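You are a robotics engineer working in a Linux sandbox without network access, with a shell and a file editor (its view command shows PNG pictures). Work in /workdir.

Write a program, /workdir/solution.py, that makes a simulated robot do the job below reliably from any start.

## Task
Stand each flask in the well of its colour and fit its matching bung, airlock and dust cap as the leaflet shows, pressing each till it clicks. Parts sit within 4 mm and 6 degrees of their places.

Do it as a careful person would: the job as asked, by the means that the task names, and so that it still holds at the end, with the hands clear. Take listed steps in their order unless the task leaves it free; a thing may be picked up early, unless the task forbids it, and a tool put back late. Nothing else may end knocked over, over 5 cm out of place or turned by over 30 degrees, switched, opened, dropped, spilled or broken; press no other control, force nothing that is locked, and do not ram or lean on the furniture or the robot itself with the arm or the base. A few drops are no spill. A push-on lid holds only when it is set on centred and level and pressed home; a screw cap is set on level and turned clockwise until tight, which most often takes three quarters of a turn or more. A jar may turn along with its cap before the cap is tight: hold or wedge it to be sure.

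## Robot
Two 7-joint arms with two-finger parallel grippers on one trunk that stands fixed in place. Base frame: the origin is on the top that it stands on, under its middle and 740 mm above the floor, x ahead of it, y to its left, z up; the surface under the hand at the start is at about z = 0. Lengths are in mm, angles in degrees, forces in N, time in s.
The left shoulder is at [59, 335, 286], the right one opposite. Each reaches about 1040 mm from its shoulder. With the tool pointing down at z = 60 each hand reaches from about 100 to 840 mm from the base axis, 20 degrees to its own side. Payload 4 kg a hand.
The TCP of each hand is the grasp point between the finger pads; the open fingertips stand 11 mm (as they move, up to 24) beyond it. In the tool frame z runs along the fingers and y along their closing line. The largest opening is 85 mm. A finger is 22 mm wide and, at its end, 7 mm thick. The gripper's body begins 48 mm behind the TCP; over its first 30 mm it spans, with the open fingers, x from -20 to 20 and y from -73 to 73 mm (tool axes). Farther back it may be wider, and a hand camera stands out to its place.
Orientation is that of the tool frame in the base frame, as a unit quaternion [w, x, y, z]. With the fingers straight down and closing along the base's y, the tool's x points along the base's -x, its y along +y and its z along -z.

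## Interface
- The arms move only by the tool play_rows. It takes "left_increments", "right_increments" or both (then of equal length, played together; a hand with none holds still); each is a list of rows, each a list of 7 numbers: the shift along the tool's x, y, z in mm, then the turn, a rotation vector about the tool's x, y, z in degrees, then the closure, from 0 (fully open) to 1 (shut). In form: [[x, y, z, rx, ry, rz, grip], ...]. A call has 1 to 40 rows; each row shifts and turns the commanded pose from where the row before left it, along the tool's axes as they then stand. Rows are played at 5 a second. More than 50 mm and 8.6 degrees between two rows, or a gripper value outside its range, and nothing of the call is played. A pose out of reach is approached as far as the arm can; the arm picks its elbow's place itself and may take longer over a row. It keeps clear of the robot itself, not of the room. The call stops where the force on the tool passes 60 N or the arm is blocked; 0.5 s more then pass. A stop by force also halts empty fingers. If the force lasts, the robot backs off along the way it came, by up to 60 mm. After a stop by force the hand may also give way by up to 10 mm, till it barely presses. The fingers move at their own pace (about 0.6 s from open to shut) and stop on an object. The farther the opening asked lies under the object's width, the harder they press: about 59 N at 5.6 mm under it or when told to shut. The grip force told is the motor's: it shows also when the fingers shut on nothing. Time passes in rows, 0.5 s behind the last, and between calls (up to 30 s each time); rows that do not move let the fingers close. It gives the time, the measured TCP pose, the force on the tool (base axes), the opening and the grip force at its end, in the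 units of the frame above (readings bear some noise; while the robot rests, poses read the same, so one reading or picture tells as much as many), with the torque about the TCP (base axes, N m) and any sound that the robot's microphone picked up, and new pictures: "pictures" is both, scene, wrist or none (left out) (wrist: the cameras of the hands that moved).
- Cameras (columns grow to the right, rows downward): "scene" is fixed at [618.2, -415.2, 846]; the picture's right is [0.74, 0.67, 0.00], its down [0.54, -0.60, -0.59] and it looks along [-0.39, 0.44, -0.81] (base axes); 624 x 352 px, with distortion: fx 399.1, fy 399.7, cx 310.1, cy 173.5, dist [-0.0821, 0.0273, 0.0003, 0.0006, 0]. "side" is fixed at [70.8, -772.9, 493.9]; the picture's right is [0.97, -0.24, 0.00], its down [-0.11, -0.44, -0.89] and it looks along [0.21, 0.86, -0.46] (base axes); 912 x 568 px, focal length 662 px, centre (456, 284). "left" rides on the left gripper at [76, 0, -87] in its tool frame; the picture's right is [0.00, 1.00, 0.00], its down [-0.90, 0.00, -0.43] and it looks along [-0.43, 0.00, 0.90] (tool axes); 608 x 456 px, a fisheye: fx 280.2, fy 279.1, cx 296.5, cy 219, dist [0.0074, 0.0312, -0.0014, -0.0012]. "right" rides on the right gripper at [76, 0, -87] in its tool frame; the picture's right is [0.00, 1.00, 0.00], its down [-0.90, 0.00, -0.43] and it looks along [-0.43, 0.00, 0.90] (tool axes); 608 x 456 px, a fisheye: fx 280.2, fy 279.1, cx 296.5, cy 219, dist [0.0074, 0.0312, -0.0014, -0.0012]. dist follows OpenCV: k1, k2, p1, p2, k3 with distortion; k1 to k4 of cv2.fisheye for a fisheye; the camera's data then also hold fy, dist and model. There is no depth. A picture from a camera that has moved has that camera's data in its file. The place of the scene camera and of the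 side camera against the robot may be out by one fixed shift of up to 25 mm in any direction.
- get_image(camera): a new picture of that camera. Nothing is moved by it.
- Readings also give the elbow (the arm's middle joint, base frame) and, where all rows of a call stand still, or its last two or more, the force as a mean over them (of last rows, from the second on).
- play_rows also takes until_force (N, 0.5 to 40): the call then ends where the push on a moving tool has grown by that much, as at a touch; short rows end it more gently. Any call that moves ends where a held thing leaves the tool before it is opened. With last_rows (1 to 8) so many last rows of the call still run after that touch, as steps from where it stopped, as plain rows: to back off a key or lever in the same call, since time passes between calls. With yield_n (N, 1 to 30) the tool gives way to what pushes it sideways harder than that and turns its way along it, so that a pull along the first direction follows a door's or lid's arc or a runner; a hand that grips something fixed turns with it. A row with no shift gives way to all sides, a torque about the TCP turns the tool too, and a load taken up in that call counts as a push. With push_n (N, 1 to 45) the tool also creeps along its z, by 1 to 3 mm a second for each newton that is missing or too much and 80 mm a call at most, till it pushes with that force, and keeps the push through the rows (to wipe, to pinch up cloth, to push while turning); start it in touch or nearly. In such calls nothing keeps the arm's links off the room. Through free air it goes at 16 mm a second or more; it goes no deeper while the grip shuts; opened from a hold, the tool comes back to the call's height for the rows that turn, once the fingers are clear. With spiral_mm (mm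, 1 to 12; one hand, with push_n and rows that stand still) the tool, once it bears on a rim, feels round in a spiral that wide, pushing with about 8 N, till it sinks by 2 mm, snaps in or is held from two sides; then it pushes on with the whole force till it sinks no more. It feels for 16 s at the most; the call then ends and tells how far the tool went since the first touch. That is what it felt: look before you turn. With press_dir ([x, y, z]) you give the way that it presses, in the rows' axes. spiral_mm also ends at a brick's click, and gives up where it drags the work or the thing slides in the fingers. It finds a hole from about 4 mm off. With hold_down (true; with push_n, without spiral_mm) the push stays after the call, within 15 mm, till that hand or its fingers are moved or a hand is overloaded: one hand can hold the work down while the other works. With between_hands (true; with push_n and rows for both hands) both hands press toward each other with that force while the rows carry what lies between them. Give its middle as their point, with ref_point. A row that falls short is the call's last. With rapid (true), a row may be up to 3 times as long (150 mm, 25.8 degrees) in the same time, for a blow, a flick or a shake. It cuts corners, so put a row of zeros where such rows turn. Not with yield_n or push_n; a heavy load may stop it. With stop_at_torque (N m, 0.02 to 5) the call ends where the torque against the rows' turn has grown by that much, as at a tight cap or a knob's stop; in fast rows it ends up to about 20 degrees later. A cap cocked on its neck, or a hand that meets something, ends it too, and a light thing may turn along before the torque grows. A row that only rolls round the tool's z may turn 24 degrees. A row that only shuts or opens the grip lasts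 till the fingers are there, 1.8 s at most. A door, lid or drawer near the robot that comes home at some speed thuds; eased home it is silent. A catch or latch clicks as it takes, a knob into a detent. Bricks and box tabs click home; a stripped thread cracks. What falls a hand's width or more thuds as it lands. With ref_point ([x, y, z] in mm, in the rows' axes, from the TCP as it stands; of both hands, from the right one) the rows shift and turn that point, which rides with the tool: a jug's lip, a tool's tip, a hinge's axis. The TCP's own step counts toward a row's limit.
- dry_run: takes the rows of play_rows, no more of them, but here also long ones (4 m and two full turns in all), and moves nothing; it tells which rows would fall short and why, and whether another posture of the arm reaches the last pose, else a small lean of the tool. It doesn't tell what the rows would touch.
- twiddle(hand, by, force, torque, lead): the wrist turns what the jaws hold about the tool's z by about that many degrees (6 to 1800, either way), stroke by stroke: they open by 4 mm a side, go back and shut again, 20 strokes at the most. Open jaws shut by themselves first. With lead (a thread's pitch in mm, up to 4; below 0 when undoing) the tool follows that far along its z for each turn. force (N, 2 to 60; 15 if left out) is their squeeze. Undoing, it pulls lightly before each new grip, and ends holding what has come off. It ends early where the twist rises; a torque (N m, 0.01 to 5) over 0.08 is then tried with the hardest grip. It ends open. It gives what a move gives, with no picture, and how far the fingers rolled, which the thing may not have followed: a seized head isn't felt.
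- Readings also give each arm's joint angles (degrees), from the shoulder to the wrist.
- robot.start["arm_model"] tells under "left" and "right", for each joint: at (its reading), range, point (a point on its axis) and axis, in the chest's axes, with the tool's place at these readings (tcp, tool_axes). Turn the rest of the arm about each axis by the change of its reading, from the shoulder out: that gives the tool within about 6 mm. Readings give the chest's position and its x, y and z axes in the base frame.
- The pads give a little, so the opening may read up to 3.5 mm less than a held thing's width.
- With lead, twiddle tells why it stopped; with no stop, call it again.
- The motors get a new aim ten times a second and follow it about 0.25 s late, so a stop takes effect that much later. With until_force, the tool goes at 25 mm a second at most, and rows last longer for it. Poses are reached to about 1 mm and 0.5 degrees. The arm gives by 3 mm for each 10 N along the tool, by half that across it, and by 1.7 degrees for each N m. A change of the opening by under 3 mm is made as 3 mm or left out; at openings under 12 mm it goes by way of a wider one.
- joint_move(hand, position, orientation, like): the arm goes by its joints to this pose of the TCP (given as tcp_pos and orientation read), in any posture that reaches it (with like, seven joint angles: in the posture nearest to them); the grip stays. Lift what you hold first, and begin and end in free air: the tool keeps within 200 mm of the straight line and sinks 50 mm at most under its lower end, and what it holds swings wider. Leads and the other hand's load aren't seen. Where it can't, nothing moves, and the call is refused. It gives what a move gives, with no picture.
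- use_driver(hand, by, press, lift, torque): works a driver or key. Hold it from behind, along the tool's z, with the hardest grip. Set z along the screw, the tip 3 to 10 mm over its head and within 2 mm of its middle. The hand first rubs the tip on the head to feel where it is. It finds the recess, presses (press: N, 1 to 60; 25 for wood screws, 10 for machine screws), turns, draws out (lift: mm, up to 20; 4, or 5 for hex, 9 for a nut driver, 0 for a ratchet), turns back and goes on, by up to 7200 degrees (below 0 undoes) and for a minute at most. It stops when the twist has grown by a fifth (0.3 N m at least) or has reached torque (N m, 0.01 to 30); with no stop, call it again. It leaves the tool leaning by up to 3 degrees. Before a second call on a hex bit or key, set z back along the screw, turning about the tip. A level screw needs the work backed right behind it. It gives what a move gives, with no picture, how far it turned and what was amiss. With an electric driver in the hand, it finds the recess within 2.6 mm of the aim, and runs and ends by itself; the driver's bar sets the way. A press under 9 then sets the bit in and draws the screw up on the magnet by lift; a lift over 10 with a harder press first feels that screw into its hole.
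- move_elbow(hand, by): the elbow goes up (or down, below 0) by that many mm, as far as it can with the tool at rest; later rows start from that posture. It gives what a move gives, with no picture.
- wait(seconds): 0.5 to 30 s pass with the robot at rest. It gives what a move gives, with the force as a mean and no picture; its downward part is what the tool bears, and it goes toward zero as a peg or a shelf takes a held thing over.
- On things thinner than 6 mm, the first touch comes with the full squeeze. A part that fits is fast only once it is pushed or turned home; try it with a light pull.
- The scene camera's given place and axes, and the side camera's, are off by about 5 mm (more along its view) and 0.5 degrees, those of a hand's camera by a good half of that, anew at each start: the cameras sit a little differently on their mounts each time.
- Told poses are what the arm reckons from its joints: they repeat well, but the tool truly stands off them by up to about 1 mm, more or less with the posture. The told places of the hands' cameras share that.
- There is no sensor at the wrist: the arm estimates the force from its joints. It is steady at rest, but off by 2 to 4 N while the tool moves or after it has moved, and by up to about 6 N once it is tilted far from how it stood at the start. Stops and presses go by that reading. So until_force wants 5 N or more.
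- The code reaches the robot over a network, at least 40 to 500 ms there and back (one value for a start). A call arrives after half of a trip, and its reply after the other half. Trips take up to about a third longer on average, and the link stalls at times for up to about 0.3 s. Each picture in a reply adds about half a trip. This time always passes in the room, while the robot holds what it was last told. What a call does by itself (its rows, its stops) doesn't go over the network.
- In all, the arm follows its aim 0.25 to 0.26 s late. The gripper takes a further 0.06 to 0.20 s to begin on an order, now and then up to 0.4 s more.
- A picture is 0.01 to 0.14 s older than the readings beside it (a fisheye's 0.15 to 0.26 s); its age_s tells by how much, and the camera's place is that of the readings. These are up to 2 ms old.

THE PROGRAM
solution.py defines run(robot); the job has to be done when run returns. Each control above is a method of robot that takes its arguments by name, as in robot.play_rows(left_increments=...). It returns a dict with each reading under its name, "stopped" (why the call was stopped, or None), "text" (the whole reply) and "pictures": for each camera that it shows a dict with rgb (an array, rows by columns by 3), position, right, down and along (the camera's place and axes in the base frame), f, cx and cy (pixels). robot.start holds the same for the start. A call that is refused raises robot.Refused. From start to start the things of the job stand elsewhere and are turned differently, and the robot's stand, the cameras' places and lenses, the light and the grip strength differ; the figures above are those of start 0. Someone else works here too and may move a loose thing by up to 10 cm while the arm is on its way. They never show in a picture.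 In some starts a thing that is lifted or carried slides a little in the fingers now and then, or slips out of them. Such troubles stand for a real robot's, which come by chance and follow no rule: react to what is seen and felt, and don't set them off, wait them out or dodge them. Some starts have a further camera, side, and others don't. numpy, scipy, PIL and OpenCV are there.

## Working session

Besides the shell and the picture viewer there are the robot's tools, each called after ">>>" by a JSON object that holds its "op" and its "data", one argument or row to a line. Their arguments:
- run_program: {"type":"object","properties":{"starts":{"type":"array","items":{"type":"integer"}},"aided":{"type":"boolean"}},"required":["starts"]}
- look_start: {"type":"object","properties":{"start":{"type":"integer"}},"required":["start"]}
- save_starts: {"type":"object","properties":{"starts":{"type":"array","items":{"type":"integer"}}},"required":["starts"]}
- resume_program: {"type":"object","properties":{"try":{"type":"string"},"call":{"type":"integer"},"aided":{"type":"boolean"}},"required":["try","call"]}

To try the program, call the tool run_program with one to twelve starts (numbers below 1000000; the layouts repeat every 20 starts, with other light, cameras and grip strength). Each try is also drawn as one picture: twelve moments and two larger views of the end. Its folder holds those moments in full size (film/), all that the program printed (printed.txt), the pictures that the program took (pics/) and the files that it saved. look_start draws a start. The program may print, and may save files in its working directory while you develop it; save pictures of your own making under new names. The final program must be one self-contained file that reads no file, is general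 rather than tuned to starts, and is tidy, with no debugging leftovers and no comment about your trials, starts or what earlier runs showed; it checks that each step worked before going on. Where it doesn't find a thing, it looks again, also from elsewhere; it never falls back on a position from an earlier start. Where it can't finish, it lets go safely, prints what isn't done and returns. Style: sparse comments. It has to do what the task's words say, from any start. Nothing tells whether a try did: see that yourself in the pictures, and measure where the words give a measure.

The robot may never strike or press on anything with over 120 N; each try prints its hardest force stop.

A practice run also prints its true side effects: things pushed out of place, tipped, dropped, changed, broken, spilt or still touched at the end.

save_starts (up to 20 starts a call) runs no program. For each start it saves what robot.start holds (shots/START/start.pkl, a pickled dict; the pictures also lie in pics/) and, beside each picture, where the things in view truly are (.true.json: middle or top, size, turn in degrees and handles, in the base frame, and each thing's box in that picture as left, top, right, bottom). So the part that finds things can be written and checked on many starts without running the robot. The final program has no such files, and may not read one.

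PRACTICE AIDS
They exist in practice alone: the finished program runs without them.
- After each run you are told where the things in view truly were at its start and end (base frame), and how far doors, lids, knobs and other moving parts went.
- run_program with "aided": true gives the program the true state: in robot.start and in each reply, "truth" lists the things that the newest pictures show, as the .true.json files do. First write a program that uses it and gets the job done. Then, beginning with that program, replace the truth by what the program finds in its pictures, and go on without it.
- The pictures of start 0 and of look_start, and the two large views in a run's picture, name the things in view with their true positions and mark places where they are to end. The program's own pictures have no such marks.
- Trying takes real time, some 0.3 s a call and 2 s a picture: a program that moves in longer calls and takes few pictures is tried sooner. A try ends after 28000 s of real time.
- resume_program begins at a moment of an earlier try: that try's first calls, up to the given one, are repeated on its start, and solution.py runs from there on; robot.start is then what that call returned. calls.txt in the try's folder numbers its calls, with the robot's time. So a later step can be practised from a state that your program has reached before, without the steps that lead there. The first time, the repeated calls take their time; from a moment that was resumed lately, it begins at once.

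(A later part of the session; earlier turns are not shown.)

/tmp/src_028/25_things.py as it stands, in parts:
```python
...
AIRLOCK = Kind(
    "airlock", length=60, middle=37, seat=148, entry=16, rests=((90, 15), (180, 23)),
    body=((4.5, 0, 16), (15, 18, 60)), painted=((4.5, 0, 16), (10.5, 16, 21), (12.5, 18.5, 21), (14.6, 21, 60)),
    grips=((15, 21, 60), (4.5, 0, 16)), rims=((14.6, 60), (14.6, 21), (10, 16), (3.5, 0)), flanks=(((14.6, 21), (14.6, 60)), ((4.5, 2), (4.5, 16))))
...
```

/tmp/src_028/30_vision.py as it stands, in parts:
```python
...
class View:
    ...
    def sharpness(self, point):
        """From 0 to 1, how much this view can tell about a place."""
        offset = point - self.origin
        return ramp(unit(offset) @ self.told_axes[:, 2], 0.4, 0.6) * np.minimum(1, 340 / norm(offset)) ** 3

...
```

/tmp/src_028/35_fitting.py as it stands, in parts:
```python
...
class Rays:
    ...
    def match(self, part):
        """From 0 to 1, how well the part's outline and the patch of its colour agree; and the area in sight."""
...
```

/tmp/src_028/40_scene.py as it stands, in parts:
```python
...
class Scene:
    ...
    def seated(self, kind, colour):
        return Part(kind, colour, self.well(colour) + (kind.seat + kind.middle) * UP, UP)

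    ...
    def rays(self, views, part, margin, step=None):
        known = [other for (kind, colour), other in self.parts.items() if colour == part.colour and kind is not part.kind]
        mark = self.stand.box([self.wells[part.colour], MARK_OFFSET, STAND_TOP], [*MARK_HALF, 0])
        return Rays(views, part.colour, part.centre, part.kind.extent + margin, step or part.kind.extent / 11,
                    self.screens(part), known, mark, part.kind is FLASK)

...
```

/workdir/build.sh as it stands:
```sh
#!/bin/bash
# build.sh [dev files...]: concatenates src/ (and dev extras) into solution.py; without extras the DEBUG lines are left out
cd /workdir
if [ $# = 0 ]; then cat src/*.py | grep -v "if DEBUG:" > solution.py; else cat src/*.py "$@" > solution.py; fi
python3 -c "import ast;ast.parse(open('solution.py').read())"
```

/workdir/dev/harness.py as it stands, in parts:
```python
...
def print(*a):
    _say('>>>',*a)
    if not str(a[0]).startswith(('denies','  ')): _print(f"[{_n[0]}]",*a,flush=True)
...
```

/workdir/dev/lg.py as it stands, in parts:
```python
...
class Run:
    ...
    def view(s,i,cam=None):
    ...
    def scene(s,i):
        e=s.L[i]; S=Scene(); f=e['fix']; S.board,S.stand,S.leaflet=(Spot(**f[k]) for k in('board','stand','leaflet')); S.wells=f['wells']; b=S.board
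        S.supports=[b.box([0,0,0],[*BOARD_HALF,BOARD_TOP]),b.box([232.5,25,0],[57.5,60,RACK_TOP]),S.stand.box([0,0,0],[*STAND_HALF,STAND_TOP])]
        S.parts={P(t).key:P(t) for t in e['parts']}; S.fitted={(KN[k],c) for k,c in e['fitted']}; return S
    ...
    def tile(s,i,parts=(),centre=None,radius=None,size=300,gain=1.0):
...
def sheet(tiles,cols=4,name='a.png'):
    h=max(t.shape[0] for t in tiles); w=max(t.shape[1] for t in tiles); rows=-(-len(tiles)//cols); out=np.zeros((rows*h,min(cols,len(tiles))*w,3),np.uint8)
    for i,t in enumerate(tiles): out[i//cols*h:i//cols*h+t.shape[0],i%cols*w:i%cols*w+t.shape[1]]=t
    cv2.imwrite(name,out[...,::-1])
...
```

>>> {"op": "run_program", "data": {
  "starts": [126,127,128,129,130,91,132,133],
  "aided": true
}}

```text
start 126: the program ran to its end; ended at 1307 s after 699 calls; force stops 0; side effects: none; picture: runs/040_start126/film.png
truly, at the start (base frame, mm): slate flask stand middle [340.0, 10.0, 27.0], turned -90.0 degrees; ginger flask middle [231.0, 314.0, 70.0], turned 56.0 degrees; nettle flask middle [390.0, 306.0, 70.0], turned -54.0 degrees; bramble flask middle [337.0, 208.0, 70.0], turned 170.0 degrees; rubber bung middle [73.0, -210.0, 14.0], turned -156.0 degrees; airlock middle [484.0, -18.0, 15.0], turned -27.0 degrees; dust cap middle [127.0, -83.0, 7.0], turned 18.0 degrees; rubber bung middle [240.0, 185.0, 23.0], turned -54.0 degrees; airlock middle [418.0, -295.0, 24.0], turned 95.0 degrees; dust cap middle [240.0, -270.0, 16.0], turned -123.0 degrees; rubber bung middle [158.0, 59.0, 14.0], turned 31.0 degrees; airlock middle [330.0, -317.0, 15.0], turned 158.0 degrees; dust cap middle [258.0, -69.0, 16.0], turned 178.0 degrees; airlock leaflet middle [615.0, 46.0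, 133.0], turned -94.0 degrees; airlock parts board middle [305.0, 10.0, 13.0], turned -90.0 degrees; teal t-shirt middle [308.0, -539.0, 35.0], its own corners (two of the hem, then the upper outer ends) [[333.0, -599.0, 1.0], [286.0, -548.0, 1.0], [319.0, -433.0, 1.0], [348.0, -515.0, 1.0]], the middle of its top edge [330.0, -523.0, 77.0], 17% lying open
truly, at the end (base frame, mm): slate flask stand middle [341.0, 10.0, 27.0], turned -90.0 degrees; ginger flask middle [341.0, 98.0, 88.0], turned -94.0 degrees; nettle flask middle [342.0, 10.0, 88.0], turned -129.0 degrees; bramble flask middle [342.0, -78.0, 88.0], turned 119.0 degrees; rubber bung middle [341.0, 98.0, 151.0], turned -128.0 degrees; airlock middle [341.0, 98.0, 178.0], turned 126.0 degrees; dust cap middle [341.0, 98.0, 206.0], turned 41.0 degrees; rubber bung middle [342.0, 10.0, 151.0], turned -49.0 degrees; airlock middle [342.0, 10.0, 178.0], turned -91.0 degrees; dust cap middle [342.0, 10.0, 206.0], turned -120.0 degrees; rubber bung middle [342.0, -78.0, 151.0], turned -15.0 degrees; airlock middle [342.0, -78.0, 178.0], turned 7.0 degrees; dust cap middle [342.0, -78.0, 206.0], turned 175.0 degrees
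[697] All parts are fitted.
[697] end real 1771 cpu 116

start 127: the program ran to its end; ended at 1521 s after 803 calls; force stops 0; side effects: none; picture: runs/040_start127/film.png
truly, at the start (base frame, mm): slate flask stand middle [393.0, 31.0, 27.0], turned 86.0 degrees; ginger flask middle [268.0, 313.0, 70.0], turned -74.0 degrees; nettle flask middle [196.0, 215.0, 70.0], turned -35.0 degrees; bramble flask middle [411.0, 227.0, 70.0], turned -80.0 degrees; rubber bung middle [198.0, -36.0, 23.0], turned -171.0 degrees; airlock middle [404.0, -151.0, 24.0], turned -30.0 degrees; dust cap middle [194.0, -188.0, 16.0], turned -174.0 degrees; rubber bung middle [207.0, 63.0, 23.0], turned -50.0 degrees; airlock middle [382.0, -414.0, 15.0], turned -100.0 degrees; dust cap middle [165.0, -256.0, 13.0], turned 13.0 degrees; rubber bung middle [306.0, 179.0, 23.0], turned 89.0 degrees; airlock middle [277.0, 49.0, 24.0], turned -142.0 degrees; dust cap middle [113.0, -115.0, 7.0], turned -81.0 degrees; airlock leaflet middle [610.0, 76.0, 133.0], turned -96.0 degrees; airlock parts board middle [312.0, 14.0, 13.0], turned -92.0 degrees
truly, at the end (base frame, mm): slate flask stand middle [394.0, 31.0, 27.0], turned 86.0 degrees; ginger flask middle [388.0, -58.0, 88.0], turned -133.0 degrees; nettle flask middle [394.0, 31.0, 88.0], turned -60.0 degrees; bramble flask middle [400.0, 119.0, 88.0], turned -106.0 degrees; rubber bung middle [388.0, -58.0, 151.0], turned -138.0 degrees; airlock middle [388.0, -58.0, 178.0], turned 68.0 degrees; dust cap middle [388.0, -58.0, 206.0], turned -140.0 degrees; rubber bung middle [394.0, 31.0, 151.0], turned -56.0 degrees; airlock middle [394.0, 31.0, 178.0], turned -5.0 degrees; dust cap middle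 [394.0, 31.0, 206.0], turned -172.0 degrees; rubber bung middle [400.0, 119.0, 151.0], turned 94.0 degrees; airlock middle [400.0, 119.0, 178.0], turned -167.0 degrees; dust cap middle [400.0, 119.0, 206.0], turned 2.0 degrees
[37] the red flask left the fingers; looking again
[586] the green dust cap left the fingers; looking again
[801] All parts are fitted.
[801] end real 2050 cpu 139

start 128: the program ran to its end; ended at 1525 s after 740 calls; force stops 0; side effects: none; picture: runs/040_start128/film.png
truly, at the start (base frame, mm): slate flask stand middle [340.0, 10.0, 27.0], turned -90.0 degrees; ginger flask middle [412.0, 303.0, 70.0], turned 34.0 degrees; nettle flask middle [178.0, 298.0, 70.0], turned 64.0 degrees; bramble flask middle [325.0, 199.0, 70.0], turned 83.0 degrees; rubber bung middle [106.0, -55.0, 14.0], turned -61.0 degrees; airlock middle [420.0, -48.0, 24.0], turned -83.0 degrees; dust cap middle [201.0, -215.0, 16.0], turned 114.0 degrees; rubber bung middle [149.0, 15.0, 15.0], turned -87.0 degrees; airlock middle [526.0, -230.0, 15.0], turned 178.0 degrees; dust cap middle [257.0, -304.0, 15.0], turned -158.0 degrees; rubber bung middle [224.0, 123.0, 23.0], turned -142.0 degrees; airlock middle [412.0, -282.0, 24.0], turned 93.0 degrees; dust cap middle [204.0, -104.0, 16.0], turned -54.0 degrees; airlock leaflet middle [597.0, 123.0, 133.0], turned -91.0 degrees; airlock parts board middle [305.0, 10.0, 13.0], turned -90.0 degrees; teal t-shirt middle [308.0, -539.0, 35.0], its own corners (two of the hem, then the upper outer ends) [[333.0, -599.0, 1.0], [286.0, -548.0, 1.0], [319.0, -433.0, 1.0], [348.0, -515.0, 1.0]], the middle of its top edge [330.0, -523.0, 77.0], 17% lying open
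truly, at the end (base frame, mm): slate flask stand middle [341.0, 10.0, 27.0], turned -90.0 degrees; ginger flask middle [341.0, 98.0, 88.0], turned 2.0 degrees; nettle flask middle [342.0, 9.0, 88.0], turned -76.0 degrees; bramble flask middle [341.0, -78.0, 88.0], turned 78.0 degrees; rubber bung middle [341.0, 98.0, 151.0], turned -45.0 degrees; airlock middle [341.0, 98.0, 178.0], turned 64.0 degrees; dust cap middle [341.0, 98.0, 206.0], turned 180.0 degrees; rubber bung middle [342.0, 9.0, 151.0], turned 107.0 degrees; airlock middle [342.0, 9.0, 178.0], turned 150.0 degrees; dust cap middle [342.0, 9.0, 206.0], turned 112.0 degrees; rubber bung middle [341.0, -78.0, 151.0], turned 157.0 degrees; airlock middle [341.0, -78.0, 178.0], turned -64.0 degrees; dust cap middle [341.0, -78.0, 206.0], turned -23.0 degrees
[738] All parts are fitted.
[738] end real 2081 cpu 178

start 129: the program ran to its end; ended at 1269 s after 708 calls; force stops 0; side effects: none; picture: runs/040_start129/film.png
truly, at the start (base frame, mm): slate flask stand middle [352.0, 60.0, 27.0], turned -92.0 degrees; ginger flask middle [411.0, 457.0, 27.0], turned 176.0 degrees; nettle flask middle [210.0, 327.0, 70.0], turned 79.0 degrees; bramble flask middle [390.0, 262.0, 70.0], turned 9.0 degrees; rubber bung middle [121.0, -70.0, 14.0], turned -142.0 degrees; airlock middle [431.0, -123.0, 24.0], turned -11.0 degrees; dust cap middle [119.0, 15.0, 7.0], turned -16.0 degrees; rubber bung middle [269.0, 149.0, 23.0], turned 25.0 degrees; airlock middle [417.0, -209.0, 24.0], turned -138.0 degrees; dust cap middle [228.0, -232.0, 16.0], turned -47.0 degrees; rubber bung middle [165.0, 176.0, 16.0], turned 86.0 degrees; airlock middle [242.0, -170.0, 24.0], turned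 154.0 degrees; dust cap middle [241.0, -33.0, 16.0], turned -135.0 degrees; airlock leaflet middle [600.0, 51.0, 133.0], turned -84.0 degrees; airlock parts board middle [317.0, 61.0, 13.0], turned -92.0 degrees
truly, at the end (base frame, mm): slate flask stand middle [353.0, 60.0, 27.0], turned -92.0 degrees; ginger flask middle [357.0, 149.0, 88.0], turned -158.0 degrees; nettle flask middle [354.0, 59.0, 88.0], turned 9.0 degrees; bramble flask middle [351.0, -28.0, 88.0], turned 3.0 degrees; rubber bung middle [357.0, 149.0, 151.0], turned -105.0 degrees; airlock middle [357.0, 149.0, 178.0], turned -98.0 degrees; dust cap middle [357.0, 149.0, 206.0], turned -74.0 degrees; rubber bung middle [354.0, 59.0, 151.0], turned 17.0 degrees; airlock middle [354.0, 59.0, 178.0], turned -27.0 degrees; dust cap middle [354.0, 59.0, 206.0], turned -33.0 degrees; rubber bung middle [351.0, -28.0, 151.0], turned -153.0 degrees; airlock middle [351.0, -28.0, 178.0], turned -38.0 degrees; dust cap middle [351.0, -28.0, 206.0], turned -79.0 degrees
[704] All parts are fitted.
[704] end real 1761 cpu 116

start 130: the program ran to its end; ended at 1657 s after 822 calls; force stops 0; side effects: none; picture: runs/040_start130/film.png
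truly, at the start (base frame, mm): slate flask stand middle [340.0, 10.0, 27.0], turned -90.0 degrees; ginger flask middle [254.0, 399.0, 27.0], turned -6.0 degrees; nettle flask middle [238.0, 3.0, 70.0], turned -175.0 degrees; bramble flask middle [363.0, 230.0, 70.0], turned -26.0 degrees; rubber bung middle [124.0, -151.0, 14.0], turned 148.0 degrees; airlock middle [429.0, -133.0, 24.0], turned 65.0 degrees; dust cap middle [207.0, -155.0, 16.0], turned -114.0 degrees; rubber bung middle [240.0, 140.0, 23.0], turned -157.0 degrees; airlock middle [367.0, -414.0, 15.0], turned -90.0 degrees; dust cap middle [191.0, -229.0, 16.0], turned 119.0 degrees; rubber bung middle [190.0, 77.0, 23.0], turned 34.0 degrees; airlock middle [422.0, -225.0, 24.0], turned -21.0 degrees; dust cap middle [103.0, -17.0, 7.0], turned 136.0 degrees; airlock leaflet middle [613.0, -55.0, 133.0], turned -92.0 degrees; airlock parts board middle [305.0, 10.0, 13.0], turned -90.0 degrees
truly, at the end (base frame, mm): slate flask stand middle [341.0, 9.0, 27.0], turned -90.0 degrees; ginger flask middle [342.0, 96.0, 88.0], turned 127.0 degrees; nettle flask middle [341.0, 9.0, 88.0], turned -172.0 degrees; bramble flask middle [342.0, -78.0, 88.0], turned -33.0 degrees; rubber bung middle [342.0, 96.0, 151.0], turned -164.0 degrees; airlock middle [342.0, 96.0, 178.0], turned 70.0 degrees; dust cap middle [342.0, 96.0, 206.0], turned -39.0 degrees; rubber bung middle [341.0, 9.0, 151.0], turned 169.0 degrees; airlock middle [341.0, 9.0, 178.0], turned -40.0 degrees; dust cap middle [341.0, 9.0, 206.0], turned 121.0 degrees; rubber bung middle [342.0, -78.0, 151.0], turned 32.0 degrees; airlock middle [342.0, -78.0, 178.0], turned -167.0 degrees; dust cap middle [342.0, -78.0, 206.0],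 turned -169.0 degrees
[680] the fingers missed the green dust cap; looking again
[821] All parts are fitted.
[821] end real 2155 cpu 152

start 91: the program ran to its end; ended at 1291 s after 762 calls; force stops 0; side effects: none; picture: runs/040_start91/film.png
truly, at the start (base frame, mm): slate flask stand middle [340.0, 110.0, 27.0], turned -90.0 degrees; ginger flask middle [340.0, 407.0, 70.0], turned -161.0 degrees; nettle flask middle [231.0, 359.0, 70.0], turned 3.0 degrees; bramble flask middle [321.0, 313.0, 70.0], turned -50.0 degrees; rubber bung middle [68.0, 76.0, 14.0], turned 73.0 degrees; airlock middle [437.0, 230.0, 24.0], turned 0.0 degrees; dust cap middle [207.0, -59.0, 16.0], turned -27.0 degrees; rubber bung middle [243.0, 231.0, 23.0], turned 2.0 degrees; airlock middle [188.0, -154.0, 24.0], turned 142.0 degrees; dust cap middle [285.0, -205.0, 15.0], turned -1.0 degrees; rubber bung middle [177.0, 119.0, 23.0], turned 76.0 degrees; airlock middle [361.0, -316.0, 15.0], turned -99.0 degrees; dust cap middle [108.0, 10.0, 7.0], turned 128.0 degrees; airlock leaflet middle [608.0, 57.0, 133.0], turned -87.0 degrees; airlock parts board middle [305.0, 110.0, 13.0], turned -90.0 degrees
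truly, at the end (base frame, mm): slate flask stand middle [341.0, 111.0, 27.0], turned -90.0 degrees; ginger flask middle [342.0, 200.0, 88.0], turned 128.0 degrees; nettle flask middle [342.0, 112.0, 88.0], turned -67.0 degrees; bramble flask middle [341.0, 24.0, 88.0], turned -76.0 degrees; rubber bung middle [342.0, 200.0, 151.0], turned -23.0 degrees; airlock middle [342.0, 200.0, 178.0], turned 79.0 degrees; dust cap middle [342.0, 200.0, 206.0], turned -111.0 degrees; rubber bung middle [342.0, 112.0, 151.0], turned -2.0 degrees; airlock middle [342.0, 112.0, 178.0], turned 168.0 degrees; dust cap middle [342.0, 112.0, 206.0], turned 102.0 degrees; rubber bung middle [341.0, 24.0, 151.0], turned 31.0 degrees; airlock middle [341.0, 24.0, 178.0], turned -125.0 degrees; dust cap middle [341.0, 24.0, 206.0], turned 52.0 degrees
[761] All parts are fitted.
[761] end real 1801 cpu 124

start 132: the program ran to its end; ended at 1374 s after 768 calls; force stops 0; side effects: none; picture: runs/040_start132/film.png
truly, at the start (base frame, mm): slate flask stand middle [340.0, 10.0, 27.0], turned -90.0 degrees; ginger flask middle [309.0, 308.0, 70.0], turned 14.0 degrees; nettle flask middle [225.0, 210.0, 70.0], turned -90.0 degrees; bramble flask middle [426.0, 202.0, 70.0], turned 109.0 degrees; rubber bung middle [135.0, -22.0, 14.0], turned 65.0 degrees; airlock middle [502.0, -147.0, 15.0], turned -158.0 degrees; dust cap middle [138.0, -147.0, 7.0], turned 155.0 degrees; rubber bung middle [194.0, 111.0, 23.0], turned 151.0 degrees; airlock middle [210.0, -249.0, 24.0], turned 171.0 degrees; dust cap middle [165.0, -239.0, 13.0], turned 70.0 degrees; rubber bung middle [208.0, 333.0, 14.0], turned -157.0 degrees; airlock middle [407.0, -235.0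, 24.0], turned 175.0 degrees; dust cap middle [260.0, -123.0, 16.0], turned -99.0 degrees; airlock leaflet middle [621.0, -72.0, 133.0], turned -96.0 degrees; airlock parts board middle [305.0, 10.0, 13.0], turned -90.0 degrees; teal t-shirt middle [308.0, -539.0, 35.0], its own corners (two of the hem, then the upper outer ends) [[333.0, -599.0, 1.0], [286.0, -548.0, 1.0], [319.0, -433.0, 1.0], [348.0, -515.0, 1.0]], the middle of its top edge [330.0, -523.0, 77.0], 17% lying open
truly, at the end (base frame, mm): slate flask stand middle [341.0, 9.0, 27.0], turned -90.0 degrees; ginger flask middle [341.0, 97.0, 88.0], turned -1.0 degrees; nettle flask middle [340.0, 10.0, 88.0], turned -136.0 degrees; bramble flask middle [341.0, -79.0, 88.0], turned 70.0 degrees; rubber bung middle [341.0, 97.0, 151.0], turned 128.0 degrees; airlock middle [341.0, 97.0, 178.0], turned -8.0 degrees; dust cap middle [341.0, 97.0, 206.0], turned 178.0 degrees; rubber bung middle [340.0, 10.0, 151.0], turned 130.0 degrees; airlock middle [340.0, 10.0, 178.0], turned 113.0 degrees; dust cap middle [340.0, 10.0, 206.0], turned 116.0 degrees; rubber bung middle [341.0, -79.0, 151.0], turned -90.0 degrees; airlock middle [341.0, -79.0, 178.0], turned 117.0 degrees; dust cap middle [341.0, -79.0, 206.0], turned -80.0 degrees
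[201] the fingers missed the yellow bung; looking again
[768] All parts are fitted.
[768] end real 1800 cpu 166

start 133: the program ran to its end; ended at 1438 s after 751 calls; force stops 0; side effects: none; picture: runs/040_start133/film.png
truly, at the start (base frame, mm): slate flask stand middle [340.0, 10.0, 27.0], turned -90.0 degrees; ginger flask middle [287.0, 312.0, 70.0], turned 45.0 degrees; nettle flask middle [93.0, 144.0, 27.0], turned -94.0 degrees; bramble flask middle [392.0, 226.0, 70.0], turned 119.0 degrees; rubber bung middle [114.0, -106.0, 14.0], turned -130.0 degrees; airlock middle [430.0, -77.0, 24.0], turned 117.0 degrees; dust cap middle [169.0, -172.0, 14.0], turned 19.0 degrees; rubber bung middle [412.0, 300.0, 23.0], turned 177.0 degrees; airlock middle [247.0, -368.0, 15.0], turned 70.0 degrees; dust cap middle [217.0, -240.0, 16.0], turned -90.0 degrees; rubber bung middle [208.0, 39.0, 23.0], turned 12.0 degrees; airlock middle [423.0, -282.0, 24.0], turned -110.0 degrees; dust cap middle [235.0, -34.0, 16.0], turned 50.0 degrees; airlock leaflet middle [623.0, 82.0, 133.0], turned -90.0 degrees; airlock parts board middle [305.0, 10.0, 13.0], turned -90.0 degrees; teal t-shirt middle [308.0, -539.0, 35.0], its own corners (two of the hem, then the upper outer ends) [[333.0, -599.0, 1.0], [286.0, -548.0, 1.0], [319.0, -433.0, 1.0], [348.0, -515.0, 1.0]], the middle of its top edge [330.0, -523.0, 77.0], 17% lying open
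truly, at the end (base frame, mm): slate flask stand middle [341.0, 10.0, 27.0], turned -90.0 degrees; ginger flask middle [342.0, 99.0, 88.0], turned 34.0 degrees; nettle flask middle [342.0, 10.0, 88.0], turned 98.0 degrees; bramble flask middle [342.0, -77.0, 88.0], turned 72.0 degrees; rubber bung middle [342.0, 99.0, 151.0], turned 133.0 degrees; airlock middle [342.0, 99.0, 178.0], turned -32.0 degrees; dust cap middle [342.0, 99.0, 206.0], turned 80.0 degrees; rubber bung middle [342.0, 10.0, 151.0], turned 166.0 degrees; airlock middle [342.0, 10.0, 178.0], turned -55.0 degrees; dust cap middle [342.0, 10.0, 206.0], turned -58.0 degrees; rubber bung middle [342.0, -77.0, 151.0], turned -43.0 degrees; airlock middle [342.0, -77.0, 178.0], turned 132.0 degrees; dust cap middle [342.0, -77.0, 206.0], turned 96.0 degrees
[750] All parts are fitted.
[750] end real 1974 cpu 114
```

```bash
cd /workdir; ./build.sh; grep -h proof runs/040_*/dbg.txt | awk '{print $NF}' | sort -n | tr '\n' ' '; grep -c snap runs/040_*/dbg.txt; python3 dev/stats.py 040
```

```text
-1.0 -1.0 -0.9 -0.9 -0.8 -0.8 -0.7 -0.6 -0.6 -0.3 -0.3 -0.3 -0.3 -0.3 -0.3 -0.2 -0.2 -0.2 -0.2 -0.2 -0.2 -0.1 -0.1 -0.1 -0.1 -0.1 -0.1 -0.1 -0.1 -0.0 -0.0 -0.0 -0.0 -0.0 -0.0 -0.0 -0.0 -0.0 -0.0 -0.0 -0.0 -0.0 -0.0 -0.0 -0.0 -0.0 -0.0 0.1 0.1 0.1 0.1 0.1 0.1 0.1 0.1 0.1 0.2 0.2 0.2 0.2 0.2 0.2 0.2 0.2 0.2 0.2 0.3 0.3 0.3 0.3 0.4 0.4 0.5 runs/040_start126/dbg.txt:9
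runs/040_start127/dbg.txt:9
runs/040_start128/dbg.txt:9
runs/040_start129/dbg.txt:9
runs/040_start130/dbg.txt:9
runs/040_start132/dbg.txt:9
runs/040_start133/dbg.txt:9
runs/040_start91/dbg.txt:9
040_start127 flask [37 132s]    ! play_rows None stopped in row 5 (left hand): the held thing left the tool; the commanded pose is now the measured one
040_start127 flask [96 257s]   held #31 w30.7 f28.9 [393.4  31.3 157.3] t1 err [0.4 0.3 1.3] t1 change [-0.4 -0.1  5.6] 0.8 deg
040_start127 dust cap [586 1133s]    ! play_rows None stopped in row 5 (left hand): the held thing left the tool; the commanded pose is now the measured one
040_start128 bung [272 630s]   set down green bung [203.  10.  24.] [1. 0. 0.]
040_start128 airlock [436 966s]   held #86 w29.1 f31.1 [338.9  93.7 204. ] t3 err [-0.1 -3.3 -0. ] t2 change [1.3 0.5 1.7] 2.4 deg flask at [1.5 1. ]
040_start128 dust cap [633 1334s]     lower True to [0.3 0.2 3.7] F [0.1 0.8 2.1]
040_start130 airlock [457 925s]   set down green airlock [224. 208.  24.] [1. 0. 0.]
040_start132 airlock [476 907s]   set down red airlock [224. 210.  24.] [1. 0. 0.]
040_start133 airlock [403 823s]     lower True to [ 0.1 -0.1 14.4] F [-2.5  0.   0.6]
040_start133 airlock [410 831s]     lower True to [ 0.  -0.3 14.1] F [-2.5  0.1  2.4]
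040_start133 airlock [418 841s]     lower True to [ 2.  -0.  13.9] F [-0.8  0.4  1.5]
040_start133 airlock [424 848s]     lower True to [-2.2 -0.  13.9] F [-1.8  0.8  0. ]
040_start133 airlock [430 855s]     lower True to [ 1.8  2.  14.3] F [-3.3 -0.8  1.6]
flask     inspect sd [0.5 0.5 0.4 0. ] score>= 0.46 held mean [-0.2  0.   0.4  0.3] sd [0.8 0.6 0.9 0.7] touch [-0.5  0.7  2.4] press []
bung      inspect sd [0.4 0.6 0.5 0.3] score>= 0.58 held mean [-0.2 -0.3  0.1 -0. ] sd [0.9 0.8 0.8 0.5] touch [-0.6  1.   2.1] press [17.  49.5 52.  -3.8  5.1 21.3]
airlock   inspect sd [0.8 0.7 0.4 0.7] score>= 0.49 held mean [ 0.1 -0.7 -0.4  0.2] sd [0.6 1.  0.7 0.9] touch [-0.9  1.4 14.4] press [18.  47.  53.  -2.7  5.6 54. ]
dust cap  inspect sd [0.7 0.7 0.5 1. ] score>= 0.49 held mean [-0.2 -0.   0.2 -0.1] sd [0.7 0.8 0.7 0.9] touch [-0.3  2.2  3.7] press [ 0.  38.5 52.  -0.6  6.3 17.9]
```

```bash
cd /workdir; for f in runs/036_*/dbg.txt runs/040_*/dbg.txt; do grep -E "refined|missed|inspect" $f | grep -B1 -A3 missed | cut -c1-120; done; grep -h -B4 -A3 "peak -\?[0-5] " runs/040_*/dbg.txt | cut -c1-140
```

```text
[659 1355s]   refined [107.1 -67.7   6.8] t0 err [ 0.1  0.3 -0.2] t0 [-0.1 -0.  -0.1]
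[662 1363s] >>> the fingers missed the red dust cap; looking again
[686 1426s] inspect red dust cap #127 [  35.7 -129.7    6.8] t0 err [-0.3  0.3 -0.2] t0
[689 1433s]   refined [  35.6 -129.5    6.6] t0 err [-0.4  0.5 -0.4] t0 [-0.1  0.2 -0.2]
[663 1252s]   refined [  56.6 -193.1    6.8] t0 err [ 0.6 -0.1 -0.2] t0 [ 0.  -0.1 -0. ]
[666 1259s] >>> the fingers missed the red dust cap; looking again
[691 1314s] inspect green dust cap #130 [ 216.4 -272.8   15.8] t0 err [ 1.4  0.2 -0.2] t0
[694 1321s]   refined [ 216.3 -272.7   15.7] t0 err [ 1.3  0.3 -0.3] t0 [-0.1  0.2 -0.1]
[752 1413s] inspect red dust cap #140 [  50.6 -103.6    7.2] t0 err [ 0.6 -0.6  0.2] t0
[409 832s]   refined [ 496.2 -108.3   14.6] t90 err [-0.8 -1.3 -0.4] t90 [ 0.1 -0.  -0.2]
[418 846s] >>> the fingers missed the yellow airlock; looking again
[438 897s] inspect green airlock #85 [ 244.1 -302.7   23.9] t90 err [ 0.1 -0.7 -0.1] t89
[441 912s]   refined [ 244.6 -302.5   23.9] t90 err [ 0.6 -0.5 -0.1] t89 [0.5 0.2 0. ]
[501 1022s] inspect yellow airlock #95 [ 514.6 -164.9   15.1] t90 err [0.6 0.1 0.1] t90
[676 1328s]   refined [ 190.8 -230.1   16.8] t0 err [-0.2 -1.1  0.8] t0 [ 0.  -0.1  0.3]
[680 1338s] >>> the fingers missed the green dust cap; looking again
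[726 1487s] inspect green airlock #141 [340.    9.8 177.5] t3 err [ 0.   0.8 -0.5] t0
[761 1547s] inspect green dust cap #144 [ 237.5 -149.    16.5] t0 err [-0.5 -0.   0.5] t0
[764 1555s]   refined [ 237.3 -148.9   16.8] t0 err [-0.7  0.1  0.8] t0 [-0.2  0.2  0.3]
[198 416s]   refined [135.3 -21.3  13.3] t0 err [ 0.3  0.7 -0.7] t0 [ 0.3  0.1 -0.1]
[201 423s] >>> the fingers missed the yellow bung; looking again
[221 465s] inspect green bung #56 [194.3 111.4  22.4] t0 err [ 0.3  0.4 -0.6] t0
[224 472s]   refined [194.3 111.2  22.4] t0 err [ 0.3  0.2 -0.6] t0 [-0.  -0.2 -0. ]
[287 564s] inspect yellow bung #66 [ 81.2 -96.8  13.5] t0 err [-0.8  0.2 -0.5] t0
[651 1193s]   held #122 w37.2 f30.2 [338.9  97.3 223.8] t1 err [-0.1 -0.7 -0.2] t0 change [-0.3 -0.   0.5] 0.3 deg flask at [-0.1 -1.5]
[651 1193s] >>>   aim [-0.1 -1.7  0.2]
[656 1200s]    ! play_rows snap stopped in row 3 (left hand): the force on the tool changed by as much as was asked; the commanded pose now 
[657 1201s]     lower True to [ 0.4 -0.  -0.3] F [-1.1  0.8 -0.1]
[658 1202s]     press clicks 8 peak -0 at [ 0.5  0.3 -0.1] w 37.2 49.5
[662 1205s] >>> denies yellow dust cap 0.45
[662 1205s] >>> denies [0.42 0.23]
[687 1243s]     press clicks 8 peak 52 at [-2.1 -2.4 10.1] w 0.0 40.4
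```

```bash
cd /workdir; sed -n '/missed the green/,/inspect green dust/p' runs/040_start130/dbg.txt | cut -c1-200
```

```text
[680 1338s] >>> the fingers missed the green dust cap; looking again
[692 1363s] >>>    seed green [340.  10. 191.] [('airlock', 0.0)] airlock 0.0
[692 1363s] >>>        dust cap [(0, 88, 0.93, 0.65), (180, -128, 0.94, 0.62), (179, -116, 0.94, 0.47), (1, 100, 0.93, 0.49)]
[692 1363s] >>>    seed green [ 238. -152.   23.] [('dust cap', 0.94), ('airlock', 0.68)] dust cap 0.75
[692 1363s] >>>    seed green [328. 142.  60.] [('airlock', 0.0)] airlock 0.0
[692 1363s] >>>    seed green [370. 130.  50.] [('airlock', 0.0)] airlock 0.0
[692 1363s] >>>    seed green [280. 154.  60.] [('airlock', 0.0)] airlock 0.0
[692 1363s] >>>    seed green [328. 166.  50.] [('airlock', 0.0)] airlock 0.0
[692 1363s] >>>    seed green [352. 160.  40.] [('airlock', 0.0)] airlock 0.0
[720 1463s] >>>   fixtures [0.35 1.   0.9 ]
[720 1463s] >>>        airlock [(2, -113, 0.91, 0.43), (177, 37, 0.84, 0.27)]
[720 1463s] >>>    seed green [341.   9. 191.] [('airlock', 0.89)] airlock 0.59
[720 1463s] >>>    seed green [299.  18.  50.] [('dust cap', 0.21)] dust cap 0.0
[720 1463s] >>>    seed green [299. -12.  50.] [('dust cap', 0.23)] dust cap 0.0
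[720 1463s] >>>        dust cap [(0, 61, 0.76, 0.46), (180, -118, 0.77, 0.43), (173, -146, 0.76, 0.32), (4, 63, 0.76, 0.34)]
[720 1463s] >>>    seed green [ 233. -156.   15.] [('dust cap', 0.77)] dust cap 0.51
[720 1463s] >>>        dust cap [(0, 60, 0.75, 0.46), (90, 93, 0.53, 0.2), (90, 96, 0.53, 0.2), (180, -118, 0.76, 0.43), (8, 37, 0.75, 0.33), (169, -158, 0.75, 0.32)]
[720 1463s] >>>    seed green [ 245. -138.   31.] [('dust cap', 0.69)] dust cap 0.51
[720 1463s] >>>    seed green [299.  36.  70.] [('dust cap', 0.0)] dust cap 0.0
[720 1463s] >>>        dust cap [(0, 61, 0.76, 0.46), (180, -118, 0.77, 0.43), (173, -146, 0.76, 0.32), (4, 63, 0.76, 0.34)]
[720 1463s] >>>    seed green [ 233. -156.   15.] [('dust cap', 0.77)] dust cap 0.51
[720 1463s] stock 12 cpu 143
[726 1487s] >>>        airlock [(3, -95, 0.85, 0.45), (176, 53, 0.79, 0.27)]
[726 1487s] >>>        airlock [(3, -93, 0.86, 0.45), (176, 55, 0.79, 0.28)]
[726 1487s] >>>    seed green [341.  10. 184.] [('airlock', 0.84)] airlock 0.58
[726 1487s] >>>    seed 0.58
[726 1487s] inspect green airlock #141 [340.    9.8 177.5] t3 err [ 0.   0.8 -0.5] t0
[749 1522s]     press clicks 8 peak 51 at [-1.5 84.2  5.6] w 0.0 41.0
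[749 1522s] >>>   proof -0.0
[761 1547s] >>>        dust cap [(0, -158, 0.93, 0.52), (180, -17, 0.94, 0.45), (2, -117, 0.93, 0.39), (176, -24, 0.94, 0.34)]
[761 1547s] >>>        dust cap [(0, -158, 0.93, 0.52), (180, -17, 0.94, 0.45), (2, -128, 0.93, 0.4), (178, -23, 0.94, 0.34)]
[761 1547s] >>>    seed green [ 238. -149.   16.] [('dust cap', 0.93)] dust cap 0.67
[761 1547s] >>>    seed 0.67
[761 1547s] inspect green dust cap #144 [ 237.5 -149.    16.5] t0 err [-0.5 -0.   0.5] t0
```

```bash
cd /workdir/dev; cat > x3.py <<'EOF'
from lg import *
R=Run('040_start130')
I=[i for i,e in enumerate(R.L) if 680<e['n']<=692]
S=R.scene(I[0]); p=S.seated(AIRLOCK,'green'); V=[R.view(i) for i in I]
print(I,S.rays(V,p,14).match(p),[ (round(float(v.sharpness(p.centre)),2),S.rays([v],p,14).match(p)) for v in V])
sheet([R.tile(i,[p],size=400) for i in I],2)
EOF
python3 x3.py; sed -n 1,110p ../src/35_fitting.py
```

```text
[123, 124, 125, 126] (0.12943809903872533, 328.6622837252327) [(0.0, (0.0, 0.0)), (0.19, (0.0, 0.0)), (0.42, (0.04872862579370346, 310.76020344844494)), (0.16, (0.4431066975137376, 17.90205676683967))]
# ---------------------------------------------------------------- fitting parts to pictures

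def miss(kind, centre, axis, points, directions):
    """How far rays pass outside the coloured outline of parts (..., 3), as (..., rays); negative inside."""
    middle = points[:1].sum(0)
    points, directions, centre, axis = (np.float32(v) for v in (points - middle, directions, centre - middle, axis))
    cos = axis @ directions.T
    sin = np.sqrt(np.maximum(1 - cos ** 2, 1e-5))
    up = axis @ points.T - (axis * centre).sum(-1)[..., None]
    ahead = (points * directions).sum(-1) - centre @ directions.T
    along = (up - cos * ahead) / sin
    across = ((axis @ np.cross(points, directions).T - np.cross(axis, centre) @ directions.T) / sin) ** 2
    cos = np.maximum(np.abs(cos), 0.02)
    gap = np.float32(np.inf)
    for radius, low, high in kind.painted:
        beyond = np.abs(along - ((low + high) / 2 - kind.middle) * sin) - (high - low) / 2 * sin
        stretched = (np.maximum(beyond, 0) / cos) ** 2
        size = np.sqrt(across + stretched)
        rim = (size - radius) * (size + 1e-3) / (np.sqrt(across + stretched / cos ** 2) + 1e-3)
        gap = np.minimum(gap, np.maximum(rim, beyond - radius * cos))
    return gap


def screen(view, centre, radius, step):
    """A square of points through the centre that faces the camera, and its two axes."""
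    axes = frame_along(centre - view.origin)[:, :2].T
    ticks = np.arange(-radius, radius + step / 2, step)
    return (centre + grid(ticks, ticks) @ axes).reshape(len(ticks), len(ticks), 3), axes


def unhidden(view, points, solids):
    middle, back = points.mean(0), unit(view.origin - points)[:, None]
    far, spread, free = max(norm(view.origin - middle) - 30, 21), norm(points - middle).max(), True
    for group, steps in (([*solids, *view.robot, *view.fingers], np.arange(20, far, 12.0)), (view.fingers, np.arange(2, 40, 3.0))):
        line = middle + unit(view.origin - middle) * steps[:, None]
        near = [solid for solid in group if solid.distance(line).min() < spread]
        free = free & (clearance(near, points[:, None] + back * steps[:, None], 0.0, most=0.0, table=-np.inf) > -0.5)
    return free & (points[:, 2] + 20 * back[:, 0, 2] > -1)


class Rays:
    """Rays past a place, each with its vote for or against a part of a colour, less those to known things of that colour."""

    def __init__(self, views, colour, centre, radius, step, solids, known, mark, labelled):
        rays = [np.zeros((0, 9))]
        for view in views:
            if view.sharpness(centre) < 0.1:
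                continue
            points = screen(view, centre, radius, step)[0].reshape(-1, 3)
            points = points[norm(points - centre) < radius]
            directions = unit(points - view.origin)
            own, wood, paper, seen = view.sample(points, colour, "wood", "paper", "seen")
            against = wood + 0.5 * np.maximum(seen - own - wood - paper, 0) + paper * (0.1 if labelled else 0.5)
            weight = view.sharpness(centre) * step ** 2 * unhidden(view, points, solids)
            on_stand = points + directions * ((STAND_TOP - points[:, 2]) / np.minimum(directions[:, 2], -1e-3))[:, None]
            weight = weight * (mark.distance(on_stand) > 2.5)
            for other in known:
                weight = weight * (miss(other.kind, other.centre, other.axis, points, directions) > 1.5)
            rays.append(np.column_stack([points, directions, own * weight, against * weight, seen * weight])[seen * weight > 0])
        rays = np.random.default_rng(0).permutation(np.vstack(rays))
        self.points, self.directions, (self.own, self.against, self.seen) = rays[:, :3], rays[:, 3:6], np.float32(rays[:, 6:].T)
        self.step = step

    def gain(self, kind, centres, axes, count):
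        inside = np.clip(0.5 - miss(kind, centres, axes, self.points[:count], self.directions[:count]) / self.step, 0, 1)
        return inside @ (self.own - self.against)[:count]

    def match(self, part):
        """From 0 to 1, how well the part's outline and the patch of its colour agree; and the area in sight."""
        if len(self.points) == 0:
            return 0.0, 0.0
        gap = miss(part.kind, part.centre, part.axis, self.points, self.directions)
        inside = np.clip(0.5 - gap / self.step, 0, 1)
        spill = ((1 - inside) * (gap < 9)) @ self.own
        return float(inside @ self.own / (inside @ (self.own + self.against) + spill + 20)), float(inside @ self.seen)


def rough_fit(rays, part, spread, swing, frame=np.eye(3), count=400):
    """Random search round a guess; spread (mm) and swing (degrees) are given along the frame's axes."""
    random = np.random.default_rng(0)
    centres, axes = part.centre[None], part.axis[None]
    for shrink in (1, 0.45, 0.25, 0.12, 0.06):
        parents = random.integers(len(centres), size=count)
        turns = random.normal(size=(count, 3)) * np.radians(swing) * shrink ** 1.4
        shifts = random.normal(size=(count, 3)) * spread * shrink ** 0.7
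        centres = np.vstack([centres, centres[parents] + shifts @ frame.T])
        axes = np.vstack([axes, apply(rotvec(turns @ frame.T), axes[parents])])
        centres[:, 2] = np.maximum(centres[:, 2], part.kind.hang(axes[:, 2]) - 3)
        best = np.argsort(-rays.gain(part.kind, centres, axes, int(1300 / shrink ** 0.4)))[:max(3, int(30 * shrink))]
        centres, axes, count = centres[best], axes[best], max(count * 2 // 3, 60)
    return replace(part, centre=centres[0], axis=axes[0])


def wires(view, part, solids):
    """Points of the part's rims and flanks that the view has in sight, their outward normals and their weights."""
    kind = part.kind
    ring = heading(np.arange(0, 360, 7.5)) @ frame_along(part.axis).T
    points, tangents, outward = [], [], []
    for radius, height in kind.rims:
        radial = ring[::1 if radius > 12 else 2]
        points.append(part.at(height) + radius * radial)
        tangents.append(np.cross(part.axis, radial) * radius * 2 * np.pi / len(radial))
        outward.append(radial)
    for ((r0, h0), (r1, h1)), sign in itertools.product(kind.flanks, (-1, 1)):
        count = int((h1 - h0) / 2.5) + 1
        shares = (np.arange(count) + 0.5) / count
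        to_camera = view.origin - part.at(h0)
        to_camera -= to_camera @ part.axis * part.axis
        lean = min(r0 / max(norm(to_camera), 1e-6), 1)
        radial = lean * unit(to_camera) + sign * np.sqrt(1 - lean ** 2) * np.cross(part.axis, unit(to_camera))
```

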